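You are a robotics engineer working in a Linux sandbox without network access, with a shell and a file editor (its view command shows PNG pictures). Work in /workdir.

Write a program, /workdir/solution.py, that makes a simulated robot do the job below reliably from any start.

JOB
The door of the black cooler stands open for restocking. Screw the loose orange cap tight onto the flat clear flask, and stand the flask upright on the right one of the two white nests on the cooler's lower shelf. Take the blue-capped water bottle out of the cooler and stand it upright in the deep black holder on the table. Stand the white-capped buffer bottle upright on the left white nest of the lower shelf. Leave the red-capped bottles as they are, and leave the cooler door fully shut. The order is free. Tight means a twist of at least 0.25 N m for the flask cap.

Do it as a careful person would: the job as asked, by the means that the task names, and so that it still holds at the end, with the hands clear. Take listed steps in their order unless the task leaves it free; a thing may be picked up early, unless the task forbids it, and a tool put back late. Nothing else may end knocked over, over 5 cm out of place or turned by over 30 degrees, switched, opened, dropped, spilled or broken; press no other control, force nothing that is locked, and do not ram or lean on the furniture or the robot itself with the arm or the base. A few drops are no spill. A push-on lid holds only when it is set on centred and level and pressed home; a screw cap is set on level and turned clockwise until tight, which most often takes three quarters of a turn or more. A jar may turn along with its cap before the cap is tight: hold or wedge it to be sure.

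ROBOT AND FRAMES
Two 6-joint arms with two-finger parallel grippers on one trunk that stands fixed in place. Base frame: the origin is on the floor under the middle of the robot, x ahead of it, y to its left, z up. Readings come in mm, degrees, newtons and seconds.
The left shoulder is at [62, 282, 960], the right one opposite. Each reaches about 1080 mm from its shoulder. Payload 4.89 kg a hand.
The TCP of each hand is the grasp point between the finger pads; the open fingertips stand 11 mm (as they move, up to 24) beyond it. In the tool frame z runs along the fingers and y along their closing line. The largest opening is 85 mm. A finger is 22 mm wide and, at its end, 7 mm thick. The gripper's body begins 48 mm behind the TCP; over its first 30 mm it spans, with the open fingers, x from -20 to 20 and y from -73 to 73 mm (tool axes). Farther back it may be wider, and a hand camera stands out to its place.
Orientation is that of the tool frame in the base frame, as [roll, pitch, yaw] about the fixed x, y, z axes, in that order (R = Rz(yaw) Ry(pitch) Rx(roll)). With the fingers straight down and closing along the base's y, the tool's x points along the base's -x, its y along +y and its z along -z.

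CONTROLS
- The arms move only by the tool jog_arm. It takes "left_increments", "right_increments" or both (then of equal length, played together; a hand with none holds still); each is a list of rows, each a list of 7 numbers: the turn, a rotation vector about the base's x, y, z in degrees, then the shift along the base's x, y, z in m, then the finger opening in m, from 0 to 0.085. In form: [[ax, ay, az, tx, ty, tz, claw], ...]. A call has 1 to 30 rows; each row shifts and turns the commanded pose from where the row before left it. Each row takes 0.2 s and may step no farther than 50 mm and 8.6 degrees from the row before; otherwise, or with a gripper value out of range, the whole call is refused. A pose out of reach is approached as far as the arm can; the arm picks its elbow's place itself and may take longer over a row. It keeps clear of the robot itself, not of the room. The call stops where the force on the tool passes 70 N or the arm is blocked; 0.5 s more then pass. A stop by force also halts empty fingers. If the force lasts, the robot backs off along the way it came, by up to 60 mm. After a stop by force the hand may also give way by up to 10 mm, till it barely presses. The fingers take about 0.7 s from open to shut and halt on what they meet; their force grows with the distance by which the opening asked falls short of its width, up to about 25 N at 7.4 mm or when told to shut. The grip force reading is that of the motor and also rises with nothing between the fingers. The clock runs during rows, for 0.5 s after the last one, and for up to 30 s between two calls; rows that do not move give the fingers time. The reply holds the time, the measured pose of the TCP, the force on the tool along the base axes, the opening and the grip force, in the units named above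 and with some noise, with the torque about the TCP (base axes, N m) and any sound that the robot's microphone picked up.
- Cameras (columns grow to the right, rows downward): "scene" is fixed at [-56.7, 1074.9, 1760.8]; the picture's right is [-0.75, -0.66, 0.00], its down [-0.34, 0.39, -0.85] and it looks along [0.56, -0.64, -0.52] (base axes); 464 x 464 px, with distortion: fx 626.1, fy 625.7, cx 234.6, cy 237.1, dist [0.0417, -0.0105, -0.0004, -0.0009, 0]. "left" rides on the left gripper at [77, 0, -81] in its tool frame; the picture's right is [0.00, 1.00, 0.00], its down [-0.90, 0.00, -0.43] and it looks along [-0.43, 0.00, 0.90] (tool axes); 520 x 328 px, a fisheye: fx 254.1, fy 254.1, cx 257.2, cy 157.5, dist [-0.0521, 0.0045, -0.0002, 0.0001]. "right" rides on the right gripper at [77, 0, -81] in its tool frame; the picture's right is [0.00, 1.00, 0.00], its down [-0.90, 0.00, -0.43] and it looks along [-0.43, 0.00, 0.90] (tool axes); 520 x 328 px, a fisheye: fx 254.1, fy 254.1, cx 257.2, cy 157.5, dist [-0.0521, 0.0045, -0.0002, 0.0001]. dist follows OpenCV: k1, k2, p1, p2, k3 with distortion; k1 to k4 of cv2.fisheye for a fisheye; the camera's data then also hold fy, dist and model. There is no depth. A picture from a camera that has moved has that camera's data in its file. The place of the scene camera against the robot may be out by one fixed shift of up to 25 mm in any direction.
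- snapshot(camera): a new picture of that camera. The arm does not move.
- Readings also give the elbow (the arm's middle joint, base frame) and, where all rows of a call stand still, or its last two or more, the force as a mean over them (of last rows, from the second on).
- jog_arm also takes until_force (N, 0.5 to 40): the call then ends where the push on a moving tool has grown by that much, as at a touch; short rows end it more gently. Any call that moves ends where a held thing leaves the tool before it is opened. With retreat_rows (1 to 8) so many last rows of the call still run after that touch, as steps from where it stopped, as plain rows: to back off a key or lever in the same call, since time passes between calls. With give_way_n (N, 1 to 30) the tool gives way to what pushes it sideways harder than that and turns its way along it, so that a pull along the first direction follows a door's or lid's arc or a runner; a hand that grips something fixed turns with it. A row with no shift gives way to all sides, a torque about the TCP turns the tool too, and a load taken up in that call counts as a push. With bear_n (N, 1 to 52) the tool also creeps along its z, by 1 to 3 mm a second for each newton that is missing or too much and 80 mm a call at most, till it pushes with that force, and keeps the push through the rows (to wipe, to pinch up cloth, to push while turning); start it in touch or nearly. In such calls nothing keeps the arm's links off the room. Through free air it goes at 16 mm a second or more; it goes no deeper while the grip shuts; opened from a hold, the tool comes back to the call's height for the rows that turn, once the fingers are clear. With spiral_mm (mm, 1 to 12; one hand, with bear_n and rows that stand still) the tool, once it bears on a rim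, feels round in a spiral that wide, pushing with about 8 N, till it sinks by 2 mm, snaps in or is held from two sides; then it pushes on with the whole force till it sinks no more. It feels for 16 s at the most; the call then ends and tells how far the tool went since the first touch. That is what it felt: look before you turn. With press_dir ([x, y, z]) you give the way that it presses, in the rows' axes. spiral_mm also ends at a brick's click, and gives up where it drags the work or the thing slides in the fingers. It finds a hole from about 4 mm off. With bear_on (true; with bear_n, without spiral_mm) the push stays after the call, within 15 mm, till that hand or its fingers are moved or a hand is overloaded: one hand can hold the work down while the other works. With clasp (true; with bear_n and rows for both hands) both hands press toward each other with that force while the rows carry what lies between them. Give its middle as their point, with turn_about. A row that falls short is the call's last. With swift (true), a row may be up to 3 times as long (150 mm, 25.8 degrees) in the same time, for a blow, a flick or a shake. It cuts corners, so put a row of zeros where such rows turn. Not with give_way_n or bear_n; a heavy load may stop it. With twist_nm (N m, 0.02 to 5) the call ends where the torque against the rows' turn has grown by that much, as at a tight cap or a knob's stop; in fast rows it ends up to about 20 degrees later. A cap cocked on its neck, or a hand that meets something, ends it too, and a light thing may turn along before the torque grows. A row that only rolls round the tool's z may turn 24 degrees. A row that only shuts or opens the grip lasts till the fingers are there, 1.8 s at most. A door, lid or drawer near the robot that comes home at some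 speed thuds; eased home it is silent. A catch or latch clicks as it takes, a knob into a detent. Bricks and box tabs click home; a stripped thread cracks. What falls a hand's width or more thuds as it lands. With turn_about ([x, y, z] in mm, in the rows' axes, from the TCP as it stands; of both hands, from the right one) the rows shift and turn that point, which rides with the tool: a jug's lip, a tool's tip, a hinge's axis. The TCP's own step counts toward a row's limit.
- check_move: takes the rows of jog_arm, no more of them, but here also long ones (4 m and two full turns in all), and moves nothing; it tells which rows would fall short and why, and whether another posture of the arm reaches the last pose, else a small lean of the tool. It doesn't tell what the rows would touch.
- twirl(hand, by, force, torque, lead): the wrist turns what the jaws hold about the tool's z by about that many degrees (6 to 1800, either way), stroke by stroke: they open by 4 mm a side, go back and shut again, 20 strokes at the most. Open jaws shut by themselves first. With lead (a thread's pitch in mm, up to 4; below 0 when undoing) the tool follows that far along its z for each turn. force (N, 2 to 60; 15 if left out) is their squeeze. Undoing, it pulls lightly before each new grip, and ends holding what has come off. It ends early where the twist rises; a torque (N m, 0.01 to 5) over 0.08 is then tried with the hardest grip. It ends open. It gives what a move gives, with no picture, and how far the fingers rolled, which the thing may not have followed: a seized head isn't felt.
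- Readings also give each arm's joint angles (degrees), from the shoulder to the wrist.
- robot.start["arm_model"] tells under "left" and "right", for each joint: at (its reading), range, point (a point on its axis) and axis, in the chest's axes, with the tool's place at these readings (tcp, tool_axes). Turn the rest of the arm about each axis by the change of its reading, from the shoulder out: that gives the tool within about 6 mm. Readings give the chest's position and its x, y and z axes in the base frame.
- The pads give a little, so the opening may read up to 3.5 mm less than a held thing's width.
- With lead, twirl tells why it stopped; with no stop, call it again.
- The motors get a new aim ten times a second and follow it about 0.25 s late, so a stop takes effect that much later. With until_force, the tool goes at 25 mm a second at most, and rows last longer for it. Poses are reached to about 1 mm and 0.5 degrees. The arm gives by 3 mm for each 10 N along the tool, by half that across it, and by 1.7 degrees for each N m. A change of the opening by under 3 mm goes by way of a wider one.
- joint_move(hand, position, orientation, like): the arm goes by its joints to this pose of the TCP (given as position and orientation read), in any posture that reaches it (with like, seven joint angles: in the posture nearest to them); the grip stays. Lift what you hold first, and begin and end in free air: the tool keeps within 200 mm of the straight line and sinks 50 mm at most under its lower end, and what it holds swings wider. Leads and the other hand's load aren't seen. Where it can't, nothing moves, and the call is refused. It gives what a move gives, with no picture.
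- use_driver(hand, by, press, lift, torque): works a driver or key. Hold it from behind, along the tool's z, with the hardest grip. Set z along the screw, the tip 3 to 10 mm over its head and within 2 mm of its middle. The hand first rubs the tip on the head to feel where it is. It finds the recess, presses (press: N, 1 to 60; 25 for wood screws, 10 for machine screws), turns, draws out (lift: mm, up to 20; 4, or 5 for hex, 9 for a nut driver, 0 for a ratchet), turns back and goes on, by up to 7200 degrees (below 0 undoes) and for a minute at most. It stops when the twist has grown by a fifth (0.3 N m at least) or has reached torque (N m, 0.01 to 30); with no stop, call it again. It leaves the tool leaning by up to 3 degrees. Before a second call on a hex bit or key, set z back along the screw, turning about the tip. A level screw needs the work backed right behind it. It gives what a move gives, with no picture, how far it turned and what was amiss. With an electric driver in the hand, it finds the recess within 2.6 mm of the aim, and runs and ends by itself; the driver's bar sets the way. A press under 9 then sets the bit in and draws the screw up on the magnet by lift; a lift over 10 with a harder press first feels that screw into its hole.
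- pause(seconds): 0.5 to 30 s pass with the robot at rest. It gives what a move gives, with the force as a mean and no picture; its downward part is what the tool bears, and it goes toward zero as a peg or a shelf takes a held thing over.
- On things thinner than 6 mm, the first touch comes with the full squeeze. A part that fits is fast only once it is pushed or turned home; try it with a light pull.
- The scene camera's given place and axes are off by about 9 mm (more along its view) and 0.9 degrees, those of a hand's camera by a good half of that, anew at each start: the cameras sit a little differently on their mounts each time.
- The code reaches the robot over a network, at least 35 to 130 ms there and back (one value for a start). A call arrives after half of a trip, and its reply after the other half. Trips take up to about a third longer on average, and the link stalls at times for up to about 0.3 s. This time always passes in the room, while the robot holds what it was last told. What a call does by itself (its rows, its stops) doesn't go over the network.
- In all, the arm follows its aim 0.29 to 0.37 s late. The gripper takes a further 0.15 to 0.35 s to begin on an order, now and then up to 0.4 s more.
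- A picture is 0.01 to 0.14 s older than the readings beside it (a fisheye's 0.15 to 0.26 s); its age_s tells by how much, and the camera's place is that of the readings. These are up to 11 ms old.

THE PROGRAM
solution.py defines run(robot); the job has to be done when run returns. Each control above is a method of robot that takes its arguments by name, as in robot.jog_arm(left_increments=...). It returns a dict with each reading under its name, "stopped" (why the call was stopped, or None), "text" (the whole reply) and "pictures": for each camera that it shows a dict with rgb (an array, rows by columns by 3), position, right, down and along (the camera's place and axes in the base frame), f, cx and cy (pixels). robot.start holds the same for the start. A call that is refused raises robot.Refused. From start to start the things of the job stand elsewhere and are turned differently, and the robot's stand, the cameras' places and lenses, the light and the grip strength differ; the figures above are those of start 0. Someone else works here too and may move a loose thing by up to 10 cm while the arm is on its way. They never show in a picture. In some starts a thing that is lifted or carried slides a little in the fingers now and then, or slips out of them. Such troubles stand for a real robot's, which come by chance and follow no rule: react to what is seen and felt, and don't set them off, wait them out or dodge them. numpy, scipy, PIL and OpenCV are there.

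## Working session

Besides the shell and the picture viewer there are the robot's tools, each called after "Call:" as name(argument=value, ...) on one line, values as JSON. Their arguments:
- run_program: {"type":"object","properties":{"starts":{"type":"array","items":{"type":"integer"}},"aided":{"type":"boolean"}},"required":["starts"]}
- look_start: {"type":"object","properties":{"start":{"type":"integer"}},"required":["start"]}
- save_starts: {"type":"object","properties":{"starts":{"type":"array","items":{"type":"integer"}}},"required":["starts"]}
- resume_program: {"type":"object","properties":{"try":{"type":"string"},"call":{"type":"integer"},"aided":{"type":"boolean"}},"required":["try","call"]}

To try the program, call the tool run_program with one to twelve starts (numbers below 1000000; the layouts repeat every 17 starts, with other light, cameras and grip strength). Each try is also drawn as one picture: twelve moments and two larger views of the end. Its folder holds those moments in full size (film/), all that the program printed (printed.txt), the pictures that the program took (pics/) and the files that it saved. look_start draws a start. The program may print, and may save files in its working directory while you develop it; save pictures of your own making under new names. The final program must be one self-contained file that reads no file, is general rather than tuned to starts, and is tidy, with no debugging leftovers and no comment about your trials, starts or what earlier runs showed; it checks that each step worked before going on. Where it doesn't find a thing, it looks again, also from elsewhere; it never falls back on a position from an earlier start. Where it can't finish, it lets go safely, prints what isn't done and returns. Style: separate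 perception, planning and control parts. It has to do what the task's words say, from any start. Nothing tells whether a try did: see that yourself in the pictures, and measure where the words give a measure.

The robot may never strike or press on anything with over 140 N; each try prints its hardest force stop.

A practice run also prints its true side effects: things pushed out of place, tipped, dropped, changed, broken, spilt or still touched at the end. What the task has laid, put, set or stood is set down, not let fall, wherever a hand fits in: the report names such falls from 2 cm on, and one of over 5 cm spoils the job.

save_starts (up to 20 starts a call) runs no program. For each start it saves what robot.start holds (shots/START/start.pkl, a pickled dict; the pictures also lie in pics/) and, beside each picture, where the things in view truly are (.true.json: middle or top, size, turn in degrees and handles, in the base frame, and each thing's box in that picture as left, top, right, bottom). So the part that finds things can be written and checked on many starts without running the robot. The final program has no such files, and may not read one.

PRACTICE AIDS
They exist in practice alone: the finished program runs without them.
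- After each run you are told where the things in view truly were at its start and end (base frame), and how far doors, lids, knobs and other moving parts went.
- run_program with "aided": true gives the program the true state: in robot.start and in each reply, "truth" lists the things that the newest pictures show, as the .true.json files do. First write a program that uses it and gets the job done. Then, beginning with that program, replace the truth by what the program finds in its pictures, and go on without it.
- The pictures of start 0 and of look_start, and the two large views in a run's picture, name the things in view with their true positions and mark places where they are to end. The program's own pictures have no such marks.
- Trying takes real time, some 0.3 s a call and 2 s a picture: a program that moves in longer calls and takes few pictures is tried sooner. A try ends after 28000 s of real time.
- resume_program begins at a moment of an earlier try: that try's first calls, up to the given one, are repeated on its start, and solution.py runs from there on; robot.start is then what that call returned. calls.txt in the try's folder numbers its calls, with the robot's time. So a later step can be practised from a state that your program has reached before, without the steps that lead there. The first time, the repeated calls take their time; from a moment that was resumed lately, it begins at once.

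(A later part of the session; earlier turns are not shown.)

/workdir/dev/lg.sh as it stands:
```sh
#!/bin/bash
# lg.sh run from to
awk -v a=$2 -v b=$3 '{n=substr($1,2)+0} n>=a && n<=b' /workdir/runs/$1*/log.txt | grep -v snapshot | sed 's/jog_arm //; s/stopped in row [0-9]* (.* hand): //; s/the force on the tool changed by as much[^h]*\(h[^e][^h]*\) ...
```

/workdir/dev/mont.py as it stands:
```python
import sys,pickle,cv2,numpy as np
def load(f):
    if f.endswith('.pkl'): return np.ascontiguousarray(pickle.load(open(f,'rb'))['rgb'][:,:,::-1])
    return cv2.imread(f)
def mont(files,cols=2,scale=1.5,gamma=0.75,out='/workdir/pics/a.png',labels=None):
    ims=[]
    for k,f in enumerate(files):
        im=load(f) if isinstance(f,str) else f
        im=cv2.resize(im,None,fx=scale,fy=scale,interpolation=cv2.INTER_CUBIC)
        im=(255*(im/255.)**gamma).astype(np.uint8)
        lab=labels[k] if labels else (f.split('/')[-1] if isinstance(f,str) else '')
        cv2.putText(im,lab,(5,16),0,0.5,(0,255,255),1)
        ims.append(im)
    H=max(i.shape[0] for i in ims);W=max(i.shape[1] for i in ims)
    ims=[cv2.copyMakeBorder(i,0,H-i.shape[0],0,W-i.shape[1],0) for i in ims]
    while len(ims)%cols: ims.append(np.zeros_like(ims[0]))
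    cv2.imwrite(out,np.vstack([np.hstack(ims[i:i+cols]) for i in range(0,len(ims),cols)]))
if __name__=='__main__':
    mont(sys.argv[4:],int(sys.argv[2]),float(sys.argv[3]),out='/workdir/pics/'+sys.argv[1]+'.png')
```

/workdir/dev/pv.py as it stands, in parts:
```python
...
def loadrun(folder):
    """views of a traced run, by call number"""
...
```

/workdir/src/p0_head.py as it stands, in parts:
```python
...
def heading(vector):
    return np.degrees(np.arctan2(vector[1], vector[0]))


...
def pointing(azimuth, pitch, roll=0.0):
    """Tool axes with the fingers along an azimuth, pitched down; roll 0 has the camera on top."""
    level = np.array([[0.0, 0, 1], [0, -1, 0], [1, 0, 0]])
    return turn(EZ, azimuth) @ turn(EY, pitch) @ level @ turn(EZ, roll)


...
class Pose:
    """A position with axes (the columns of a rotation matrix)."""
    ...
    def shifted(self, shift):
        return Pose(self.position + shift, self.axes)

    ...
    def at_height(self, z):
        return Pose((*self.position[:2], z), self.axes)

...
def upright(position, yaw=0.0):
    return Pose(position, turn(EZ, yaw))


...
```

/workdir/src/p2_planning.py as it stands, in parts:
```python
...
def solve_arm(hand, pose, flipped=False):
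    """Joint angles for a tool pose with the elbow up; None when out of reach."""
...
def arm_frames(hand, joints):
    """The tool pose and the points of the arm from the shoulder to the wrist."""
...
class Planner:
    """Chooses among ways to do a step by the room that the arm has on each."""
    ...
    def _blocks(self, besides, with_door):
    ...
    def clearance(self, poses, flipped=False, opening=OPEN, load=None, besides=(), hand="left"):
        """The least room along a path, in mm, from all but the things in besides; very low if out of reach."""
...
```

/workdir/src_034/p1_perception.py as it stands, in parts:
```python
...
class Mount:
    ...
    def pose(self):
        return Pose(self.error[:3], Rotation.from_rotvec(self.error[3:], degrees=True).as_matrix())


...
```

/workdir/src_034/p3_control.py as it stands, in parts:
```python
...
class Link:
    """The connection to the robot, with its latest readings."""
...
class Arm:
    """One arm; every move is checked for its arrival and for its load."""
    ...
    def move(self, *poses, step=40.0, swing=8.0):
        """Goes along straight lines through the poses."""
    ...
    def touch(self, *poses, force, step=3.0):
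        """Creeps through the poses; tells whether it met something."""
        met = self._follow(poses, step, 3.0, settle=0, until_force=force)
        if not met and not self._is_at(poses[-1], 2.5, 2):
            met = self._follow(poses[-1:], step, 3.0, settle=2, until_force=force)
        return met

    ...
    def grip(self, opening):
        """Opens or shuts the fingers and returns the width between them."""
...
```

```bash
cd /workdir; sed -n 250,285p src/p2_planning.py; echo ------; cat runs/038_start7/printed.txt | cut -c1-220; echo -----; dev/lg.sh 038_start7 110 200
```

```text
    def choose(self, what, options, *checks):
        """The plan with the best balance of preference and room, which is the least that any check gives."""
        best, best_score = None, -np.inf
        for plan, penalty in sorted(options, key=lambda option: option.penalty):
            room, needed = AMPLE_CLEARANCE, max(self.least_room, best_score + penalty + 0.1)
            with suppress(NoWay):
                for check in checks:
                    if room >= needed:
                        room = min(room, check(plan))
                if room >= needed:
                    best, best_score = plan, room - penalty
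        if best is None:
            raise NoWay(f"there is no clear way to {what}")
        return best

    def room_ahead(self, plan_steps, *arguments):
        """Grades the room for later steps, which a method of the planner works out."""
        for needed, grade in ((FAIR_CLEARANCE, AMPLE_CLEARANCE), (LEAST_CLEARANCE, FAIR_CLEARANCE)):
            with suppress(NoWay):
                plan_steps(Planner(self.scene, needed), *arguments)
                return grade
        return BARRED

    # ---- work from above ----

    def cap_grasp(self):
        """A grasp of the cap, from straight above and across its round side where there is room for that."""
        cap = self.scene.cap
        swings = range(0, 360, 15)
        spots = [cap.pose @ upright((0, 0, 0), swing) for swing in swings]
        options = [Option(cap_pinch(spot, tilt), abs(wrap(spot.yaw)) / 60 + abs(tilt) / 4 + 18 * bool(tilt)
                          + 30 * (cap.oblong and swing % 180 > 0))
                   for spot, swing in zip(spots, swings) for tilt in PINCH_TILTS]
        return self.choose("pick up the cap", options, partial(self._pinch_room, cap))

    def _pinch_room(self, thing, grasp):
------
[34] CORRUPT water bottle [-26.7 -89.    0. ]
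[98] RELOC flask [708.6 570.3 800. ]
[98] CORRUPT black holder [-2.4 33.8  0. ]
[121] CORRUPT water bottle [57.9 -1.6  0. ]
Mishap: the left arm fell short of its aim.
[171] CORRUPT black holder [14.1 30.9  0. ]
Mishap: the left arm fell short of its aim.
[194] CORRUPT black holder [ -1.4 -79.3   0. ]
The job is done.
calls 255 t 586.4 cpu 26
-----
[110 256s] _lift l [804.5, 539.9, 1165.5] w 38.4 F [-0.4, -0.1, -1.1] T [0.04, -0.02, 0.04] 
[111 258s] _travel l [706.0, 570.2, 1165.9] w 38.4 F [-0.2, -0.1, -0.4] T [-0.03, -0.02, 0.02] 
[112 258s]     in_hand flask change [0. 0. 0.] tilt 0.0 err [ 0.7 -0.7  0. ] true tilt 0 yaw err 0.4
[113 269s] _lower {'until_force': 6} l [700.5, 570.3, 933.4] w 38.4 F [1.1, 0.5, -0.9] T [0.0, 0.01, -0.02] 
[114 270s] _lower {'until_force': 6} l [703.5, 570.8, 933.2] w 38.4 F [-0.1, 0.7, -0.5] T [-0.02, -0.01, 0.01] 
[115 270s]     in_hand flask change [0. 0. 0.] tilt 0.0 err [ 0.2 -0.2  0.3] true tilt 0 yaw err 0.8
[116 275s] _lower {'until_force': 3} l [703.3, 571.5, 873.9] w 38.4 F [-0.5, 0.3, 0.8] T [-0.02, 0.02, 0.0] TOUCH he 
[117 278s] _release l [703.2, 571.4, 873.9] w 85.3 F [-0.3, 0.6, -0.1] T [-0.01, 0.02, -0.01] 
[118 280s] _release l [600.6, 586.9, 890.1] w 85.3 F [0.6, -0.2, -0.2] T [-0.01, 0.0, -0.01] 
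[119 280s]    find flask True q 0.94 guesses 1 err [-0.4 -0.4  0.  -0.4]
[120 283s] _release l [599.2, 586.3, 1168.0] w 85.3 F [0.5, -1.6, 0.1] T [0.03, -0.02, -0.01] 
[121 284s] _release l [601.4, 587.3, 1163.8] w 85.3 F [0.4, -0.3, 0.0] T [-0.03, 0.01, 0.02] 
[121 284s] CORRUPT water bottle [57.9 -1.6  0. ]
[122 290s] _travel l [565.7, -2.8, 1120.5] w 85.3 F [0.4, -0.4, 0.5] T [0.02, 0.01, 0.06] 
[123 290s]    find water bottle False q 0.01 guesses 1 err None
[123 290s]    find water bottle True q 0.98 guesses 64 err [-3.5 -0.5  0.  -0. ]
[124 292s] _travel l [567.2, 82.9, 1121.8] w 85.3 F [-0.6, -0.2, 0.8] T [-0.02, -0.03, 0.01] 
[125 294s] _take l [565.6, 79.8, 1122.3] w 85.3 F [-0.1, 0.0, -0.1] T [0.05, 0.03, 0.01] 
[126 294s]    find water bottle True q 0.99 guesses 1 err [-3.1  0.7  0.  -0. ]
[127 295s] _take l [640.3, 69.9, 1121.4] w 85.3 F [0.5, -0.4, -0.1] T [-0.01, 0.02, 0.0] 
[128 295s]    find water bottle True q 0.98 guesses 1 err [-0.5  0.2  0.  -0. ]
[129 297s] _take l [688.0, 58.6, 1118.3] w 85.3 F [0.0, -0.3, 0.1] T [0.01, 0.0, -0.01] 
[130 297s]    find water bottle True q 0.97 guesses 1 err [-0.2  0.2  0.  -0. ]
[131 300s] _take {'until_force': 8} l [743.6, 51.2, 1114.1] w 85.3 F [-0.1, 0.4, 0.1] T [0.05, 0.01, 0.03] 
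[132 302s] _take {'until_force': 8} l [746.2, 51.0, 1113.3] w 85.3 F [0.9, 0.9, 0.5] T [-0.02, -0.01, 0.03] 
[133 303s] _take l [746.2, 50.8, 1113.4] w 72.1 F [-0.8, -0.8, -0.4] T [-0.02, 0.0, 0.03] 
[134 305s] _lift l [746.4, 51.0, 1142.3] w 72.1 F [-0.1, 0.2, -4.2] T [-0.02, 0.02, -0.02] 
[135 305s]     in_hand water bottle change [0. 0. 0.] tilt 0.1 err [-0.9  0.8 -0.1] true tilt 0 yaw err 80.1
[136 308s] _lift l [566.1, 81.5, 1143.2] w 72.1 F [0.3, 0.0, -4.8] T [0.0, 0.05, -0.02] 
[137 310s] _travel l [450.0, 258.5, 1164.3] w 72.1 F [0.2, -0.4, -4.0] T [0.01, 0.02, -0.01] 
[138 312s] _travel l [446.9, 256.7, 1165.6] w 72.1 F [-0.4, 0.5, -3.8] T [0.01, 0.01, 0.01] 
[139 314s] _sight_holder l [448.0, 256.0, 978.4] w 72.1 F [0.1, 0.4, -4.4] T [-0.03, 0.01, 0.01] 
[140 314s]     in_hand water bottle change [0. 0. 0.] tilt 0.2 err [-0.3 -0.2 -0. ] true tilt 0 yaw err 80.2
[141 319s] _travel l [781.0, 449.8, 1164.9] w 72.1 F [0.1, -0.5, -4.6] T [0.01, 0.01, 0.0] 
[142 320s] _travel l [786.7, 450.4, 1165.1] w 72.1 F [0.0, -1.4, -5.0] T [0.04, 0.02, -0.02] 
[143 327s] clear_hand {'until_force': 3} l [787.1, 450.3, 1076.6] w 72.1 F [-0.5, 0.3, -4.7] T [0.01, 0.02, 0.0] 
[144 334s] clear_hand {'until_force': 3} l [788.2, 450.0, 986.4] w 72.1 F [-0.7, -0.5, -4.1] T [0.01, 0.01, 0.01] 
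[145 341s] clear_hand {'until_force': 3} l [788.0, 449.5, 898.6] w 72.1 F [-1.0, 0.8, -2.7] T [0.05, 0.03, -0.03] TOUCH he 
[146 342s] _release l [787.3, 450.4, 898.6] w 85.2 F [-0.2, 1.0, 0.4] T [0.0, 0.01, 0.02] 
[147 345s] _release l [683.0, 449.2, 908.4] w 85.2 F [0.1, 0.5, 0.1] T [-0.02, 0.01, 0.02] 
[148 345s]    find water bottle True q 0.7 guesses 1 err [1.2 0.9 0.  0. ]
[149 347s] _release l [681.4, 447.9, 1164.4] w 85.2 F [0.6, -0.2, 0.1] T [0.0, -0.01, -0.01] 
[150 350s] _travel l [601.4, 590.3, 1165.7] w 85.2 F [1.2, 0.5, -0.9] T [0.02, 0.03, -0.01] 
[151 352s] _take l [601.7, 588.3, 1164.5] w 85.2 F [0.6, -0.3, 0.1] T [-0.03, -0.01, -0.02] 
[152 352s]    find flask True q 0.98 guesses 1 err [ 0.7 -0.8  0.  -0.4]
[152 352s]    find water bottle True q 0.93 guesses 1 err [ 0.9 -1.2  0.   0. ]
[153 354s] _take l [602.8, 589.9, 888.6] w 85.2 F [0.9, 0.1, -0.2] T [0.0, -0.01, -0.01] 
[154 354s]    find flask True q 0.95 guesses 1 err [-0.4 -0.4  0.  -0.2]
[154 354s]    find water bottle True q 0.95 guesses 1 err [-1.5  0.4  0.   0. ]
[154 354s]    find buffer bottle True q 0.87 guesses 1 err [-0.3 -0.7  0.  -0. ]
[155 356s] _take l [651.6, 579.7, 882.6] w 85.2 F [-0.3, 0.0, 0.1] T [0.01, 0.0, -0.02] 
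[156 356s]    find flask True q 0.96 guesses 1 err [-0.2 -0.   0.  -0.3]
[156 356s]    find water bottle True q 0.91 guesses 1 err [ 1.5 -1.4  0.   0. ]
[157 359s] _take {'until_force': 8} l [702.1, 570.6, 871.9] w 85.2 F [-0.1, 0.4, -0.1] T [0.02, -0.01, 0.01] 
[158 362s] _take l [702.2, 570.5, 871.8] w 38.7 F [0.2, 0.3, 0.3] T [-0.04, 0.01, -0.01] 
[159 364s] _lift l [702.6, 570.4, 930.6] w 38.7 F [-0.5, 0.1, -0.2] T [0.0, 0.04, 0.01] 
[160 364s]     in_hand flask change [0. 0. 0.] tilt 0.1 err [-1.   0.4 -0.2] true tilt 0 yaw err 0.6
[161 366s] _lift l [701.8, 570.8, 1166.6] w 38.7 F [0.1, -1.3, -0.5] T [0.03, 0.0, -0.01] 
[162 372s] _travel l [568.7, -48.0, 1115.5] w 38.7 F [-0.1, -0.4, -0.3] T [-0.05, 0.01, 0.0] 
[163 372s]     in_hand flask change [0. 0. 0.] tilt 0.1 err [ 0.  -0.3 -0.3] true tilt 0 yaw err 1.2
[164 380s] _lower {'until_force': 6} l [743.9, -81.8, 1118.3] w 38.7 F [-0.2, 0.1, -0.5] T [-0.02, 0.03, -0.04] 
[165 380s]     in_hand flask change [0. 0. 0.] tilt 0.1 err [-0.8 -0.1 -0.5] true tilt 0 yaw err 1.3
[166 381s] _lower l [744.4, -83.1, 1117.2] w 38.7 F [0.1, 0.2, -1.1] T [-0.03, -0.03, -0.02] 
[167 384s] _lower {'until_force': 3} l [743.8, -82.8, 1086.6] w 38.7 F [1.2, -0.7, 0.8] T [-0.02, 0.01, -0.01] TOUCH he 
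[168 386s] _release l [743.7, -82.9, 1086.6] w 85.1 F [-1.0, -0.1, -0.3] T [0.02, 0.02, -0.02] 
[169 389s] _release l [641.7, -60.2, 1102.6] w 85.1 F [0.0, -0.1, 0.3] T [-0.02, -0.04, 0.03] 
[170 389s]    find flask True q 0.72 guesses 1 err [-2.4  0.8  0.  -0.5]
[171 390s] _release l [568.1, -44.4, 1102.1] w 85.1 F [-0.2, 0.7, -0.7] T [-0.03, 0.01, 0.0] 
[171 390s] CORRUPT black holder [14.1 30.9  0. ]
[172 396s] _travel l [683.5, 449.2, 1165.2] w 85.1 F [-0.1, -0.2, -0.3] T [-0.01, 0.01, -0.02] 
[173 396s]    find water bottle True q 0.81 guesses 1 err [ 2.2 -0.1  0.   0. ]
[174 399s] _take l [684.8, 450.2, 905.9] w 85.1 F [-1.0, 0.8, 0.5] T [-0.03, 0.02, 0.02] 
[175 399s]    find water bottle True q 0.81 guesses 1 err [2.  0.7 0.  0. ]
[176 401s] _take l [734.1, 448.4, 902.2] w 85.1 F [0.0, -0.3, -0.2] T [0.0, -0.02, -0.02] 
[177 401s]    find water bottle True q 0.82 guesses 1 err [1.2 1.  0.  0. ]
[178 404s] _take {'until_force': 8} l [789.6, 451.8, 898.7] w 85.1 F [-0.4, -0.5, -0.6] T [-0.02, 0.01, 0.01] 
[179 406s] _take l [789.6, 452.0, 898.7] w 71.7 F [-0.8, 0.5, -0.1] T [0.03, 0.0, 0.04] 
[180 408s] _lift l [790.2, 451.6, 958.5] w 71.7 F [0.8, -0.2, -4.8] T [-0.02, 0.02, -0.01] 
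[181 408s]     in_hand water bottle change [0. 0. 0.] tilt 0.0 err [ 0.8 -0.6 -0.2] true tilt 0 yaw err 77.0
[182 411s] _lift l [789.0, 452.7, 1166.8] w 71.7 F [-0.9, -0.5, -3.5] T [-0.01, 0.03, -0.04] 
[183 414s] _travel l [460.6, 289.2, 1162.5] w 71.7 F [0.3, 0.6, -5.5] T [-0.01, 0.03, 0.0] 
[184 416s] _travel l [462.1, 287.1, 1165.0] w 71.7 F [-0.2, -0.3, -4.0] T [-0.02, 0.01, 0.0] 
[185 418s] _sight_holder l [463.4, 286.2, 993.1] w 71.7 F [0.1, -0.6, -4.2] T [-0.03, 0.02, 0.04] 
[186 418s]     in_hand water bottle change [0. 0. 0.] tilt 0.3 err [ 0.9 -0.6  0.4] true tilt 0 yaw err 77.0
[187 422s] _travel l [784.0, 570.3, 1164.0] w 71.7 F [0.4, -0.2, -5.0] T [0.01, 0.02, 0.0] 
[188 429s] clear_hand {'until_force': 3} l [784.9, 571.0, 1073.6] w 71.7 F [-0.9, -0.6, -4.6] T [-0.03, 0.04, 0.0] 
[189 436s] clear_hand {'until_force': 3} l [783.5, 570.7, 983.5] w 71.7 F [-0.2, 0.0, -3.2] T [-0.02, 0.0, 0.04] 
[190 443s] clear_hand {'until_force': 3} l [783.9, 570.6, 898.8] w 71.7 F [0.8, -0.8, -3.9] T [-0.02, 0.0, 0.01] TOUCH he 
[191 444s] _release l [783.8, 570.6, 898.7] w 85.3 F [0.3, -1.0, 1.1] T [-0.02, 0.0, 0.04] 
[192 447s] _release l [680.0, 565.4, 906.7] w 85.3 F [0.3, 1.2, 0.5] T [0.0, -0.01, -0.04] 
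[193 447s]    find water bottle True q 0.84 guesses 1 err [ 0.9 -0.5  0.   0. ]
[194 449s] _release l [680.7, 564.8, 1165.7] w 85.3 F [0.5, 0.4, 0.8] T [0.0, -0.01, 0.01] 
[194 449s] CORRUPT black holder [ -1.4 -79.3   0. ]
[195 451s] _travel l [679.9, 561.2, 1165.0] w 85.3 F [-0.2, 0.0, -0.1] T [-0.03, 0.02, 0.02] 
[196 451s]    find water bottle True q 0.92 guesses 1 err [ 0.4 -0.7  0.   0. ]
[197 454s] _take l [676.0, 561.0, 909.5] w 85.3 F [-0.4, 0.4, -0.7] T [0.0, -0.02, -0.02] 
[198 455s] _take l [682.0, 560.7, 906.5] w 85.3 F [0.0, -0.9, -0.3] T [0.02, 0.0, 0.04] 
[199 455s]    find water bottle True q 0.85 guesses 1 err [-0.   0.2  0.   0. ]
[199 455s]    find buffer bottle True q 0.81 guesses 1 err [-1.9 -2.1  0.  -0. ]
[200 457s] _take l [731.3, 565.1, 903.4] w 85.3 F [0.5, -0.2, 0.1] T [0.01, 0.03, 0.01] 
```

```bash
cd /workdir; cat runs/038_start14/printed.txt | cut -c1-220; echo -----; dev/lg.sh 038_start14 108 126
```

```text
[13] CORRUPT flask [-64.4 -28.9   0. ]
[32] CORRUPT flask [-26.9 -18.2   0. ]
[45]     in_hand flask change [ 0.   0.  -3.9] tilt 0.1 err [0.1 1.4 3.6] true tilt 1 yaw err 20.8
[83]     in_hand flask change [-0.1 -0.   5.9] tilt 0.2 err [-0.6  0.6 -2.4] true tilt 1 yaw err 2.2
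[99] RELOC flask [758.8 519.2 800. ]
[119] MOVED _release black holder [690. 385. 806.] -> [686. 382. 806.] yaw -87.0 tilt 0 hand [666. 464. 889.]
[141] CORRUPT water bottle [53.4 31.6  0. ]
The job is done.
calls 198 t 453.1 cpu 21
-----
[108 249s] _take {'until_force': 8} l [857.7, 489.1, 872.9] w 85.0 F [0.3, 0.5, 0.2] T [0.04, -0.01, 0.04] 
[109 252s] _take l [857.7, 489.1, 873.0] w 38.9 F [0.0, -0.3, -0.4] T [0.01, 0.02, 0.0] 
[110 254s] _lift l [857.5, 489.2, 932.4] w 38.9 F [-0.3, -0.7, -1.2] T [-0.03, 0.0, 0.02] 
[111 254s]     in_hand flask change [0. 0. 0.] tilt 0.0 err [1.6 0.4 0.4] true tilt 0 yaw err 0.8
[112 257s] _lift l [857.2, 489.4, 1163.1] w 38.9 F [0.0, -0.1, -1.3] T [0.0, 0.0, 0.04] 
[113 259s] _travel l [754.1, 517.6, 1167.6] w 38.9 F [-0.2, 0.7, -0.1] T [0.0, 0.02, 0.03] 
[114 259s]     in_hand flask change [0. 0. 0.] tilt 0.2 err [1.7 0.7 0.6] true tilt 0 yaw err 0.8
[115 270s] _lower {'until_force': 6} l [756.3, 516.9, 933.9] w 38.9 F [-0.3, 0.2, -0.4] T [-0.02, -0.01, -0.02] 
[116 270s]     in_hand flask change [0. 0. 0.] tilt 0.2 err [ 1.9  1.  -0.1] true tilt 0 yaw err 1.1
[116 270s]    find buffer bottle True q 0.7 guesses 1 err [ 0.2 -1.6  0.   0. ]
[117 275s] _lower {'until_force': 3} l [755.7, 517.1, 873.0] w 38.9 F [-0.2, 0.0, 0.7] T [-0.02, 0.01, 0.0] TOUCH he 
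[118 277s] _release l [755.7, 517.1, 872.9] w 85.4 F [0.0, -0.4, -0.2] T [-0.01, 0.01, 0.0] 
[119 280s] _release l [666.1, 464.5, 888.8] w 85.4 F [-0.4, 0.0, -1.0] T [0.03, -0.02, 0.0] 
[119 280s] MOVED _release black holder [690. 385. 806.] -> [686. 382. 806.] yaw -87.0 tilt 0 hand [666. 464. 889.]
[120 280s]    find flask True q 0.88 guesses 1 err [-0.1 -0.6  0.   0.5]
[121 282s] _release l [665.4, 465.6, 1165.8] w 85.4 F [-0.2, 1.0, -0.2] T [0.03, -0.03, -0.04] 
[122 282s]    find flask True q 0.97 guesses 1 err [ 0.1 -0.7  0.   0.6]
[123 286s] _take l [662.8, 464.5, 889.0] w 85.4 F [0.0, 0.8, 0.1] T [0.02, 0.0, -0.03] 
[124 286s]    find flask True q 0.88 guesses 1 err [ 0.  -0.4  0.   0.7]
[124 286s]    find buffer bottle True q 0.69 guesses 1 err [ 0.4 -0.4  0.   0. ]
[125 288s] _take l [709.2, 490.0, 880.7] w 85.4 F [-0.6, 0.2, 0.4] T [0.0, 0.0, 0.01] 
[126 288s]    find flask True q 0.78 guesses 1 err [ 0.  -0.1  0.   0.5]
[126 288s]    find buffer bottle False q 0.52 guesses 1 err None
[126 288s]    find buffer bottle False q 0.53 guesses 25 err None
```

```bash
cd /workdir; python3 - <<'E'
import pickle,numpy as np
np.set_printoptions(precision=1,suppress=True,linewidth=200)
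V=pickle.load(open('runs/038_start14/views.pkl','rb'))
for v in V:
    t=[x for x in v['truth'] if 'holder' in x['name']]
    if 95<v['n']<130: print(v['n'],v['tcp'],[(x['name'],x.get('top'),x.get('centre'),x.get('yaw'),x.get('size')) for x in t])
E
sed -n 285,305p src/p2_planning.py; dev/lg.sh 038_start14 96 108; ls runs/038_start14 runs/038_start14/film; cat dev/pv.py | head -40
```

```text
102 [ 753.3  482.6 1165.3] [('deep plate holder seat', [690.0, 385.0, 806.0], None, -90.0, [88.0, 130.0]), ('deep plate holder', None, [690.0, 385.0, 821.0], -90.0, [98.0, 140.0, 42.0])]
104 [754.8 483.  889.7] [('deep plate holder seat', [690.0, 385.0, 806.0], None, -90.0, [88.0, 130.0]), ('deep plate holder', None, [690.0, 385.0, 821.0], -90.0, [98.0, 140.0, 42.0])]
106 [801.7 486.6 882.9] [('deep plate holder seat', [690.0, 385.0, 806.0], None, -90.0, [88.0, 130.0]), ('deep plate holder', None, [690.0, 385.0, 821.0], -90.0, [98.0, 140.0, 42.0])]
111 [857.5 489.2 932.4] [('deep plate holder seat', [690.0, 385.0, 806.0], None, -90.0, [88.0, 130.0]), ('deep plate holder', None, [690.0, 385.0, 821.0], -90.0, [98.0, 140.0, 42.0])]
114 [ 754.1  517.6 1167.6] [('deep plate holder seat', [690.0, 385.0, 806.0], None, -90.0, [88.0, 130.0]), ('deep plate holder', None, [690.0, 385.0, 821.0], -90.0, [98.0, 140.0, 42.0])]
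116 [756.3 516.9 933.9] [('deep plate holder seat', [690.0, 385.0, 806.0], None, -90.0, [88.0, 130.0]), ('deep plate holder', None, [690.0, 385.0, 821.0], -90.0, [98.0, 140.0, 42.0])]
120 [666.1 464.5 888.8] [('deep plate holder seat', [686.0, 382.0, 806.0], None, -87.0, [88.0, 130.0]), ('deep plate holder', None, [686.0, 382.0, 821.0], -87.0, [98.0, 140.0, 42.0])]
122 [ 665.4  465.6 1165.8] [('deep plate holder seat', [686.0, 382.0, 806.0], None, -87.0, [88.0, 130.0]), ('deep plate holder', None, [686.0, 382.0, 821.0], -87.0, [98.0, 140.0, 42.0])]
124 [662.8 464.5 889. ] [('deep plate holder seat', [686.0, 382.0, 806.0], None, -87.0, [88.0, 130.0]), ('deep plate holder', None, [686.0, 382.0, 821.0], -87.0, [98.0, 140.0, 42.0])]
126 [709.2 490.  880.7] [('deep plate holder seat', [686.0, 382.0, 806.0], None, -87.0, [88.0, 130.0]), ('deep plate holder', None, [686.0, 382.0, 821.0], -87.0, [98.0, 140.0, 42.0])]
    def _pinch_room(self, thing, grasp):
        return self.clearance(self.reach_path(grasp)[::-1], opening=CAP_OPENING, besides=[thing])

    def rocking_place(self, load):
        """The path that lays the cap on a spot with room to rock it over, if it needs that."""
        lows = [self.scene.bench @ upright((x, y, TABLE_Z), yaw) @ load.in_hand.inverse()
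                for x in range(660, 841, 30) for y in range(330, 651, 40) for yaw in range(0, 360, 15)]
        options = [Option(low, abs(wrap(low.yaw - 180)) / 60 + low.distance(self.scene.bench @ FREE_SPOT) / 40)
                   for low in lows]

        def spot(low):
            return upright((low @ load.in_hand).position, low.yaw - 180)

        def arc(low):
            return [cap_pinch(spot(low), 0)] if load.thing.top is LOOSE_CAP else rocking_arc(spot(low))

        room = partial(self.clearance, opening=CAP_OPENING)
        low = self.choose("turn the cap over", options, lambda low: self._room_at(spot(low)),
                          lambda low: room(arc(low)[:1]), lambda low: room(self.reach_path(arc(low)[-1])),
                          lambda low: room([*self.lift_path(low)[::-1], *arc(low)]))
        return self.lift_path(low)[::-1]
[96 228s] restock l [399.1, 399.1, 1249.8] w 85.0 F [0.1, 0.4, -0.1] T [0.02, 0.0, 0.01] 
[97 230s] joint_move restock {'hand': 'left'} l [368.8, 190.5, 1233.7] w 85.0 F [0.7, 0.7, -0.6] T [0.01, 0.01, -0.01] 
[98 232s] joint_move restock {'hand': 'left'} l [476.7, 252.3, 1328.6] w 85.0 F [-0.3, -0.2, 0.6] T [0.0, -0.02, 0.0] 
[99 234s] joint_move restock {'hand': 'left'} l [480.0, 330.0, 1200.2] w 85.0 F [0.2, -0.3, 0.1] T [-0.01, -0.01, 0.01] 
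[99 234s] RELOC flask [758.8 519.2 800. ]
[100 238s] _travel l [750.7, 485.2, 1164.4] w 85.0 F [0.0, -0.2, 0.4] T [0.0, 0.01, -0.01] 
[101 239s] _take l [753.3, 482.6, 1165.3] w 85.0 F [0.3, -0.6, -0.4] T [0.03, 0.0, 0.0] 
[102 239s]    find flask True q 0.96 guesses 1 err [ 0.6 -0.5  0.   0.4]
[103 242s] _take l [754.8, 483.0, 889.7] w 85.0 F [0.8, 0.1, 0.4] T [-0.03, 0.02, 0.0] 
[104 242s]    find flask True q 0.9 guesses 1 err [ 0.6 -0.1  0.   0.5]
[105 244s] _take l [801.7, 486.6, 882.9] w 85.0 F [0.2, -0.1, 0.0] T [0.03, 0.01, 0.0] 
[106 244s]    find flask True q 0.9 guesses 1 err [0.8 0.3 0.  0.7]
[107 248s] _take {'until_force': 8} l [859.4, 487.5, 871.9] w 85.0 F [-0.8, -1.0, 0.8] T [0.01, 0.02, -0.02] 
[108 249s] _take {'until_force': 8} l [857.7, 489.1, 872.9] w 85.0 F [0.3, 0.5, 0.2] T [0.04, -0.01, 0.04] 
runs/038_start14:
calls.txt
film
film.png
log.txt
pics
printed.txt
solution.py
views.pkl

runs/038_start14/film:
00_0s.png
01_32s.png
02_49s.png
03_76s.png
04_98s.png
05_132s.png
06_158s.png
07_204s.png
08_243s.png
09_312s.png
10_369s.png
11_453s.png
import sys,pickle,time,glob,os
exec(open('/workdir/src/p0_head.py').read()+open('/workdir/src/p1_perception.py').read())
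np.set_printoptions(precision=1,suppress=True,linewidth=220)
from mont import mont
def loadv(f,mount):
    d=pickle.load(open(f,'rb'));v=View(d,Pose(d['tcp'],d['R']),d['w'],mount);v.truth={t['name']:t for t in d['truth'] or []};v.name=os.path.basename(f)[:-4];return v
def tpose(v,n):
    t=v.truth.get(n)
    if not t: return None
    if 'top' in t: return upright(np.array(t['top'])-[0,0,6*('holder' in n)],t['yaw']+90)
    return upright((*t['centre'][:2],t['foot_top_z'][0]),t['yaw'])
def draw(v,items,s=2,mask=False):
    im=cv2.resize(np.ascontiguousarray(v.rgb[:,:,::-1]).astype(np.uint8),None,fx=s,fy=s,interpolation=cv2.INTER_CUBIC)
    im=(255*(im/255.)**.75).astype(np.uint8)
    if mask:
        c,_=cv2.findContours(cv2.resize(v.free_area.astype(np.uint8),None,fx=s,fy=s,interpolation=0),cv2.RETR_LIST,cv2.CHAIN_APPROX_NONE);cv2.drawContours(im,c,-1,(255,0,255),1)
    for sh,p in items:
        if p is None: continue
        P,uv,n,ch=v.trace(sh,p)
        for a,b in zip(uv,n):
            a=(a+.5)*s-.5;cv2.line(im,tuple(int(x*16) for x in a),tuple(int(x*16) for x in a+b*3),(0,255,0),1,cv2.LINE_AA,4)
    return im
def loadrun(folder):
    """views of a traced run, by call number"""
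    folder=glob.glob(f'/workdir/runs/{folder}*')[0] if not folder.startswith('/') else folder
    metas=pickle.load(open(folder+'/views.pkl','rb'));files=sorted(f for f in glob.glob(folder+'/pics/*.png') if not os.path.basename(f).startswith('000'))
    assert len(files)==len(metas),(len(files),len(metas))
    V={};sc=Scene();TH={t.name:t for t in sc.things}
    for d,f in zip(metas,files):
        d=dict(d,rgb=cv2.imread(f)[:,:,::-1]);m=Mount();m.error=d['mount']
        v=View(d,Pose(d['tcp'],d['R']),d['w'],m);v.load=d['load'] and Load(TH[d['load'][0]],Pose(*d["load"][1:3]),d["w"]);v.truth={t['name']:t for t in d['truth']};V[d['n']]=v
    return V,sc
```

```bash
cd /workdir/dev; cat > t30.py <<'E'
exec(open('/workdir/dev/pv.py').read()); exec(open('/workdir/src/p2_planning.py').read())
V,sc=loadrun('038_start14')
for n in (116,120,124,126):
    h=V[n].hand; print(n,h.position,'az',heading(h.axes[:,2]),'pitch',h.pitch,'rollish',h.axes[2,1], solve_arm('left',h,True)); print(arm_frames('left',solve_arm('left',h,True))[1])
sc.bench=Pose((0,0,0)); sc.door_angle=65
sc.holder.pose=upright((690,385,800),0)
pl=Planner(sc)
h=V[120].hand
blk=pl._blocks([],False)[-1]
pl._blocks=lambda b,w:[blk]
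for d in (0,25,50,75,105):
    p=h.shifted(d*h.axes[:,2]); print(d,p.position,pl.clearance([p],True))
E
python3 t30.py; grep -n "" ../runs/038_start14/calls.txt | sed -n 115,124p | cut -c1-300
```

```text
116 [756.3 516.9 933.9] az 30.116564816522732 pitch 9.097637857112318 rollish -0.00358818482902884 [ -13.2   27.9    0.   104.6   33.  -106.7    2.5]
[[  91.5  285.6  960. ]
 [ 285.1  331.  1335.6]
 [ 255.3  458.5 1335.6]
 [ 536.7  524.4 1070.8]
 [ 565.7  400.8 1070.8]
 [ 549.6  397.   972.2]]
120 [666.1 464.5 888.8] az 30.004655864010168 pitch 8.699786342604474 rollish -0.0010559911590289628 [  -8.6   24.5    0.   120.8   46.  -111.1    3.3]
[[  80.7  283.6  960. ]
 [ 255.2  310.  1346.6]
 [ 235.6  439.5 1346.6]
 [ 456.   472.9 1024.1]
 [ 475.   347.3 1024.1]
 [ 458.9  344.9  925.4]]
124 [662.8 464.5 889. ] az 29.715291391184405 pitch 9.097987272777488 rollish -0.0033122126523834894 [  -8.9   24.     0.   121.3   45.6 -110.6    3.3]
[[  81.3  283.6  960. ]
 [ 252.2  310.3 1348.2]
 [ 232.   439.8 1348.2]
 [ 452.4  474.1 1025.8]
 [ 472.   348.7 1025.8]
 [ 455.3  346.1  927.3]]
126 [709.2 490.  880.7] az 29.30698350739223 pitch 8.699519273472156 rollish -0.0015839706548751165 [ -11.5   29.     0.   114.7   44.5 -107.6    2.7]
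[[  87.5  284.8  960. ]
 [ 289.3  325.8 1331.8]
 [ 263.2  454.2 1331.8]
 [ 490.8  500.5 1016. ]
 [ 516.2  376.1 1016. ]
 [ 500.6  372.9  917.3]]
0 [666.1 464.5 888.8] 33.42765702622307
25 [687.5 476.9 885. ] 22.009660649304955
50 [708.9 489.2 881.2] 14.246279794295418
75 [730.3 501.6 877.5] 12.676115152436019
105 [756.  516.4 872.9] 12.711324586380002
115:115 269.5 s jog_arm
116:116 269.6 s snapshot
117:117 274.9 s jog_arm
118:118 277.2 s jog_arm
119:119 279.6 s jog_arm
120:120 279.7 s snapshot
121:121 282.4 s jog_arm
122:122 283.0 s snapshot
123:123 285.7 s jog_arm
124:124 285.8 s snapshot
```

View /workdir/runs/038_start14/film/08_243s.png

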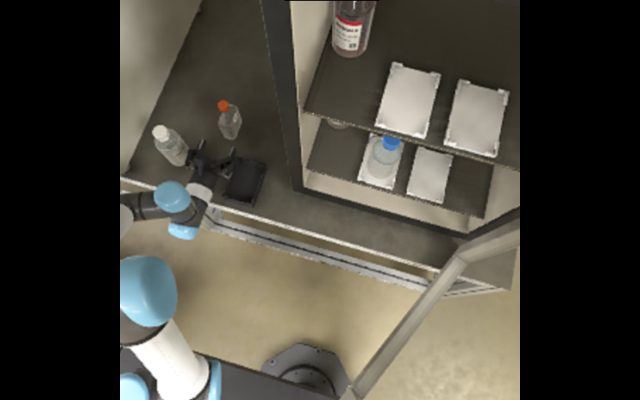

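```bash
cd /workdir; python3 - <<'E'
import pickle
V=pickle.load(open('runs/038_start14/views.pkl','rb'))
for v in V:
    if v['n']==102:
        for t in v['truth']: print(t['name'],t.get('centre') or t.get('top'))
E
cat src/p0_head.py src/p1_perception.py src/p2_planning.py src/p3_control.py > solution.py
cat >> solution.py <<'E'

def run(robot):
    link = Link(robot); left = Arm(link, "left")
    left.grip(0)
    y = 500
    for roll in (0, 40):
        for s in (70, 90, 110, 130, 150, 175):
            p = Pose((588 + s, y, 885), pointing(0, 0, roll))
            if s == 70 and roll == 0: left.move(p.at_height(1165))
            left.move(p)
            try:
                met = left.touch(p.at_height(822), force=2, step=2)
            except Unfinished as e:
                met = str(e)
            print(roll, s, met, left.pose.position, "pitch %.1f" % left.pose.pitch, link.readings["left_ft_force"], link.readings["left_ft_torque"])
            left.move(p)
    left.move(p.at_height(1100))
E
```

```text
culture flask [861.0, 489.0, 878.0]
lower right cooler nest [800.0, -135.0, 1015.0]
sterile water bottle [784.0, -1.0, 1103.0]
deep plate holder seat [690.0, 385.0, 806.0]
buffer bottle [720.0, 621.0, 888.0]
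lower left cooler nest [800.0, 0.0, 1015.0]
cooler door [408.0, -206.0, 1289.0]
flask cap [861.0, 489.0, 951.0]
bottle cap [900.0, 145.0, 1170.0]
deep plate holder [690.0, 385.0, 821.0]
medium bottle [900.0, 145.0, 1409.0]
```

Call:
resume_program(try="038_start14", call=99, aided=true)

```text
start 14: the program ran to its end; ended at 336 s after 42 calls; force stops 0; side effects: none; picture: runs/039_start14/film.png
truly, at the start (base frame, mm): culture flask middle [885.0, 344.0, 878.0], turned 71.0 degrees; lower right cooler nest top [800.0, -135.0, 1015.0], turned -90.0 degrees; sterile water bottle middle [784.0, -1.0, 1103.0], turned 83.0 degrees; deep plate holder seat top [690.0, 385.0, 806.0], turned -90.0 degrees; buffer bottle middle [720.0, 621.0, 888.0], turned -11.0 degrees; lower left cooler nest top [800.0, 0.0, 1015.0], turned -90.0 degrees; cooler door middle [408.0, -206.0, 1289.0], turned to 65.0 degrees (shut 0.0, open 120.0)
truly, at the end (base frame, mm): culture flask middle [862.0, 490.0, 878.0], turned 0.0 degrees; lower right cooler nest top [800.0, -135.0, 1015.0], turned -90.0 degrees; sterile water bottle middle [784.0, -1.0, 1103.0], turned 83.0 degrees; deep plate holder seat top [690.0, 385.0, 806.0], turned -90.0 degrees; buffer bottle middle [720.0, 621.0, 888.0], turned -11.0 degrees; cooler door middle [408.0, -206.0, 1289.0], turned to 65.0 degrees (shut 0.0, open 120.0); flask cap middle [862.0, 490.0, 951.0], turned -89.0 degrees; bottle cap middle [720.0, 621.0, 969.0], turned -11.0 degrees; deep plate holder middle [690.0, 385.0, 821.0], turned -90.0 degrees; medium bottle middle [900.0, 145.0, 1089.0], turned -86.0 degrees
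truly, parts that move: cooler door turns from 0 (shut) to 120 (open) degrees: 65 at the start, 65 to 65 on the way, 65 at the end
0 70 False [656.6 499.6 822.5] pitch 0.2 [-1.7, 0.1, -0.8] [-0.03, -0.02, 0.0]
0 90 False [678.1 501.2 824.1] pitch 0.2 [0.1, 0.4, 0.6] [-0.01, 0.01, -0.01]
0 110 True [699.4 500.7 853. ] pitch 0.1 [-0.5, -0.6, 0.1] [-0.02, 0.0, -0.02]
0 130 True [718.2 499.8 853. ] pitch 0.0 [-0.7, -0.9, 1.7] [-0.04, 0.23, -0.02]
0 150 True [737.2 501.2 853.1] pitch 0.1 [0.0, -0.1, 0.5] [-0.05, 0.1, 0.0]
0 175 True [762.6 499.7 852.8] pitch 0.1 [0.5, -0.4, 0.6] [-0.04, 0.11, 0.03]
40 70 True [657.3 500.1 846.1] pitch 0.2 [-0.3, -0.1, 0.1] [0.01, 0.01, -0.01]
40 90 True [678.4 499.5 847.8] pitch 0.3 [0.3, 0.2, 0.2] [0.0, -0.02, -0.02]
40 110 True [698.7 500.1 850.7] pitch 0.2 [0.7, 0.4, 0.2] [-0.01, 0.01, -0.03]
40 130 True [719.2 499.4 850.8] pitch 0.1 [0.9, 0.1, 0.3] [0.0, -0.02, -0.01]
40 150 True [737.4 500.4 850.9] pitch -0.1 [0.5, 0.0, 0.1] [0.02, -0.02, 0.0]
40 175 True [763.4 499.1 850.9] pitch -0.0 [0.6, 0.0, 1.1] [0.01, 0.06, 0.0]
```

```bash
cd /workdir; cat src/p0_head.py src/p1_perception.py src/p2_planning.py src/p3_control.py > solution.py
cat >> solution.py <<'E'

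def run(robot):
    link = Link(robot); left = Arm(link, "left")
    left.grip(0)
    y = 505
    first = True
    for roll, pitch, ss in ((0, 0, (95, 100, 105)), (0, -8, (110, 125, 140, 160, 180, 200)), (0, 12, (130,)), (20, 0, (130,)), (-30, 0, (130,)), (-60, 0, (130,))):
        for s in ss:
            p = Pose((588 + s, y, 900), pointing(0, pitch, roll))
            if first: left.move(p.at_height(1165)); first = False
            left.move(p)
            try:
                met = left.touch(p.at_height(822), force=2, step=2)
            except Unfinished as e:
                met = str(e)
            print(roll, pitch, s, met, left.pose.position, "pitch %.1f" % left.pose.pitch, link.readings["left_ft_force"], link.readings["left_ft_torque"])
            left.move(p)
    left.move(p.at_height(1100))
E
```

```text
(no output)
```

Call:
resume_program(try="038_start14", call=99, aided=true)

```text
start 14: the program ran to its end; ended at 351 s after 44 calls; force stops 0; side effects: none; picture: runs/040_start14/film.png
truly, at the start (base frame, mm): culture flask middle [885.0, 344.0, 878.0], turned 71.0 degrees; lower right cooler nest top [800.0, -135.0, 1015.0], turned -90.0 degrees; sterile water bottle middle [784.0, -1.0, 1103.0], turned 83.0 degrees; deep plate holder seat top [690.0, 385.0, 806.0], turned -90.0 degrees; buffer bottle middle [720.0, 621.0, 888.0], turned -11.0 degrees; lower left cooler nest top [800.0, 0.0, 1015.0], turned -90.0 degrees; cooler door middle [408.0, -206.0, 1289.0], turned to 65.0 degrees (shut 0.0, open 120.0)
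truly, at the end (base frame, mm): culture flask middle [862.0, 490.0, 878.0], turned 0.0 degrees; lower right cooler nest top [800.0, -135.0, 1015.0], turned -90.0 degrees; sterile water bottle middle [784.0, -1.0, 1103.0], turned 83.0 degrees; deep plate holder seat top [690.0, 385.0, 806.0], turned -90.0 degrees; buffer bottle middle [720.0, 621.0, 888.0], turned -11.0 degrees; cooler door middle [408.0, -206.0, 1289.0], turned to 65.0 degrees (shut 0.0, open 120.0); bottle cap middle [720.0, 621.0, 969.0], turned -11.0 degrees; flask cap middle [862.0, 490.0, 951.0], turned -89.0 degrees; deep plate holder middle [690.0, 385.0, 821.0], turned -90.0 degrees; medium bottle middle [900.0, 145.0, 1089.0], turned -86.0 degrees; bottle cap middle [900.0, 145.0, 1170.0], turned -86.0 degrees
truly, parts that move: cooler door turns from 0 (shut) to 120 (open) degrees: 65 at the start, 65 to 65 on the way, 65 at the end
0 0 95 True [683.3 504.5 822.4] pitch -0.1 [0.2, 0.6, -0.7] [-0.02, 0.02, 0.01]
0 0 100 True [688.4 503.6 852.2] pitch 0.4 [-0.4, -0.1, 0.3] [-0.03, 0.02, 0.05]
0 0 105 True [693.  504.1 852.9] pitch 0.0 [0.6, 0.6, 0.9] [-0.04, 0.04, 0.01]
0 -8 110 True [698.1 505.6 866.7] pitch -7.7 [-1.2, -0.5, 0.8] [-0.06, 0.1, 0.01]
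0 -8 125 True [713.7 505.  869.4] pitch -8.1 [-0.5, 0.0, -0.1] [0.02, 0.01, -0.01]
0 -8 140 True [727.4 504.3 869.4] pitch -8.1 [0.0, 0.0, 0.1] [-0.02, 0.0, 0.07]
0 -8 160 True [748.1 505.2 869.3] pitch -8.1 [0.3, -0.4, 0.4] [-0.03, 0.02, 0.04]
0 -8 180 True [770.6 505.2 869.4] pitch -8.0 [-0.4, -0.5, -1.1] [-0.01, 0.01, -0.03]
0 -8 200 True [789.4 506.7 868.9] pitch -7.9 [-0.6, 0.1, 1.4] [-0.04, 0.14, 0.03]
0 12 130 True [717.7 505.2 834. ] pitch 12.3 [0.3, -0.2, 1.5] [-0.03, 0.06, 0.05]
20 0 130 True [718.4 504.4 855. ] pitch 0.2 [0.2, 0.3, 2.6] [0.02, 0.21, 0.02]
-30 0 130 True [717.1 504.  853.7] pitch 0.3 [0.5, 0.2, 1.6] [-0.06, 0.09, 0.02]
-60 0 130 True [718.  505.5 858.6] pitch 0.3 [0.1, -0.2, 1.0] [0.0, 0.01, -0.01]
```

```bash
cd /workdir/dev; cat > t30.py <<'E'
exec(open('/workdir/dev/pv.py').read()); exec(open('/workdir/src/p2_planning.py').read())
V,sc=loadrun('038_start7')
for n in (140,186):
    h=V[n].hand; print(n,h.position,'az',heading(h.axes[:,2]),'pitch',h.pitch,'rollish',h.axes[2,1], solve_arm('left',h,True)); print(arm_frames('left',solve_arm('left',h,True))[1])
    sc.bench=Pose((0,0,0)); sc.door_angle=65
    pl=Planner(sc); pl._blocks=lambda b,w:[]
    print('self',pl.clearance([h],True), pl.clearance([h.at_height(950)],True))
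    pl=Planner(sc)
    print('all',pl.clearance([h],True), pl.clearance([h.at_height(950)],True))
print([ (t['name'],t.get('top')) for t in V[140].truth.values() if 'top' in t])
E
python3 t30.py; grep -n "^\[139 \|^\[185 " ../runs/038_start7/log.txt | cut -c1-400; grep -h "_sight_holder" ../runs/0[23]*/log.txt | grep jog | awk '{print $7,$8,$9}' | sort | uniq | head -70 | tr '\n' ' '
```

```text
140 [448.  256.  978.4] az -9.795035925060716 pitch 4.998709770998506 rollish -0.0019773314084996912 [ -4.3 -19.6   0.  151.4  36.7 -75.9  -1.4]
[[  70.4  282.4  960. ]
 [ -71.7  271.6 1360.4]
 [ -81.6  402.3 1360.4]
 [ 209.8  424.3 1099.1]
 [ 219.4  297.7 1099.1]
 [ 210.4  297.   999.5]]
self 37.808351780902086 29.821766184073653
all 37.808351780902086 29.821766184073653
186 [463.4 286.2 993.1] az -9.997432580140604 pitch 4.899633417288383 rollish -0.001043538621313428 [-15.9 -23.4   0.  150.5  31.7 -64.2  -2.4]
[[  97.9  287.3  960. ]
 [ -64.2  241.  1350.1]
 [-100.2  366.9 1350.1]
 [ 200.2  452.8 1113.3]
 [ 235.1  330.7 1113.3]
 [ 225.9  328.1 1013.8]]
self 40.38899746612918 27.62611294932364
all 40.38899746612918 27.62611294932364
[('lower right cooler nest', [750.0, -85.0, 1015.0]), ('deep plate holder seat', [640.0, 433.0, 806.0]), ('lower left cooler nest', [750.0, 50.0, 1015.0])]
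181:[139 314s] jog_arm _sight_holder {} l [448.0, 256.0, 978.4] w 72.1 F [0.1, 0.4, -4.4] T [-0.03, 0.01, 0.01] q6 -1.4 
245:[185 418s] jog_arm _sight_holder {} l [463.4, 286.2, 993.1] w 71.7 F [0.1, -0.6, -4.2] T [-0.03, 0.02, 0.04] q6 -2.5 
[448.0, 256.0, 978.4] [451.3, 223.4, 949.1] [451.4, 220.0, 948.9] [452.3, 225.2, 952.0] [459.4, 210.0, 949.8] [463.4, 286.2, 993.1] [471.4, 210.8, 949.7] [473.3, 209.7, 946.3] [473.4, 209.6, 949.8] [473.4, 209.8, 1141.2] [496.0, 313.2, 1139.0] [497.8, 238.2, 952.2] [498.0, 149.0, 951.7] [498.1, 156.8, 948.8] [498.2, 311.0, 949.5] [499.0, 148.2, 949.2] [499.0, 152.0, 949.8] [499.3, 177.1, 946.7] [499.4, 309.3, 1139.5] [499.6, 143.2, 951.3] [499.9, 173.3, 952.2] [500.0, 234.0, 949.6] [500.1, 173.6, 950.7] [500.2, 175.7, 950.4] [500.3, 161.9, 950.3] [500.3, 173.4, 949.2] [500.4, 310.3, 950.7] [500.5, 147.1, 950.3] [500.6, 156.5, 950.2] [500.6, 238.0, 1140.2] [500.7, 153.2, 950.8] [500.8, 203.3, 949.0] [500.8, 240.0, 949.5] [500.8, 311.1, 949.5] [501.0, 234.4, 951.2] [501.1, 152.9, 950.1] [501.2, 155.8, 949.2] [501.3, 238.3, 950.0] [501.3, 241.7, 1141.2] [501.4, 148.6, 949.4] [501.4, 177.1, 950.8] [501.5, 156.2, 950.0] [501.6, 155.1, 1141.1] [501.7, 172.8, 950.3] [501.7, 175.3, 1140.2] [501.8, 135.4, 947.6] [501.8, 175.8, 951.9] [502.2, 148.0, 1141.2] [502.3, 155.1, 949.9] [502.3, 235.0, 952.3] [502.3, 238.9, 949.4] [502.4, 199.5, 951.9] [502.7, 203.6, 950.1] [502.9, 237.2, 950.8] [503.1, 308.3, 951.5] [503.2, 148.8, 951.5] [503.6, 157.3, 947.3] [503.9, 151.5, 948.4] [504.1, 161.2, 951.3] [531.6, 208.6, 950.7] [531.6, 209.4, 952.6] [549.3, 179.1, 947.7] [549.6, 175.5, 950.2] [549.7, 179.8, 949.0] [550.6, 174.2, 950.6] [550.8, 179.8, 950.0] [550.9, 175.6, 950.4] [551.1, 175.4, 949.5] [551.1, 177.7, 950.9] 
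```

```bash
cd /workdir/dev; cat > t30.py <<'E'
exec(open('/workdir/dev/pv.py').read()); exec(open('/workdir/src/p2_planning.py').read())
R=[]
for f in sorted(glob.glob('/workdir/runs/0[23]*/views.pkl')):
    for v in pickle.load(open(f,'rb')):
        p=Pose(v['tcp'],v['R'])
        if v['hand']!='left' or p.pitch>44: continue
        q=solve_arm('left',p,True)
        if q is not None: R.append((q[3],f[14:26],v['n'],p.position,q))
R.sort(key=lambda r:-r[0])
for r in R[:16]: print(*r[1:])
E
python3 t30.py
```

```text
038_start7/v 140 [448.  256.  978.4] [ -4.3 -19.6   0.  151.4  36.7 -75.9  -1.4]
038_start3/v 153 [500.4 310.3 950.7] [-20.2  -8.7   0.  150.8  46.4 -60.1  -2.8]
029_start37/ 148 [500.8 311.1 949.5] [-20.4  -8.5   0.  150.7  46.1 -59.8  -2.7]
038_start7/v 186 [463.4 286.2 993.1] [-15.9 -23.4   0.  150.5  31.7 -64.2  -2.4]
035_start41/ 141 [531.4 430.1 914.2] [-37.8   2.9   0.  150.3  56.9 -52.5  -4.1]
038_start7/v 219 [530.9 430.  913.4] [-38.    2.8   0.  150.1  56.1 -52.3  -4.3]
035_start41/ 132 [451.4 220.  948.9] [  7.8  -7.5   0.  149.9  47.1 -87.5  -0.4]
022_start24/ 139 [451.3 223.4 949.1] [  7.6  -8.    0.  149.8  46.1 -87.8  -0.2]
022_start24/ 147 [535.9 431.8 920. ] [-37.9   1.8   0.  148.7  53.1 -52.   -4.3]
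020_start20/ 138 [498.2 311.  949.5] [-20.1 -10.5   0.  148.1  36.5 -60.6  -5.7]
038_start7/v 210 [459.4 210.  949.8] [ 11.4  -4.6   0.  147.8  48.4 -91.7   0.1]
030_start33/ 138 [553.5 417.6 915.9] [-31.3   5.6   0.  146.7  56.8 -59.   -2.8]
030_start33/ 130 [471.4 210.8 949.7] [ 10.2  -3.4   0.  146.6  48.2 -90.2   0.1]
028_start28/ 132 [500.8 240.  949.5] [  0.8  -2.7   0.  145.9  48.  -80.6  -0.9]
035_start45/ 135 [502.9 237.2 950.8] [  2.3  -2.1   0.  145.3  48.4 -82.6  -0.7]
030_start30/ 147 [501.  234.4 951.2] [  2.8  -2.3   0.  145.3  48.1 -82.9  -0.7]
```

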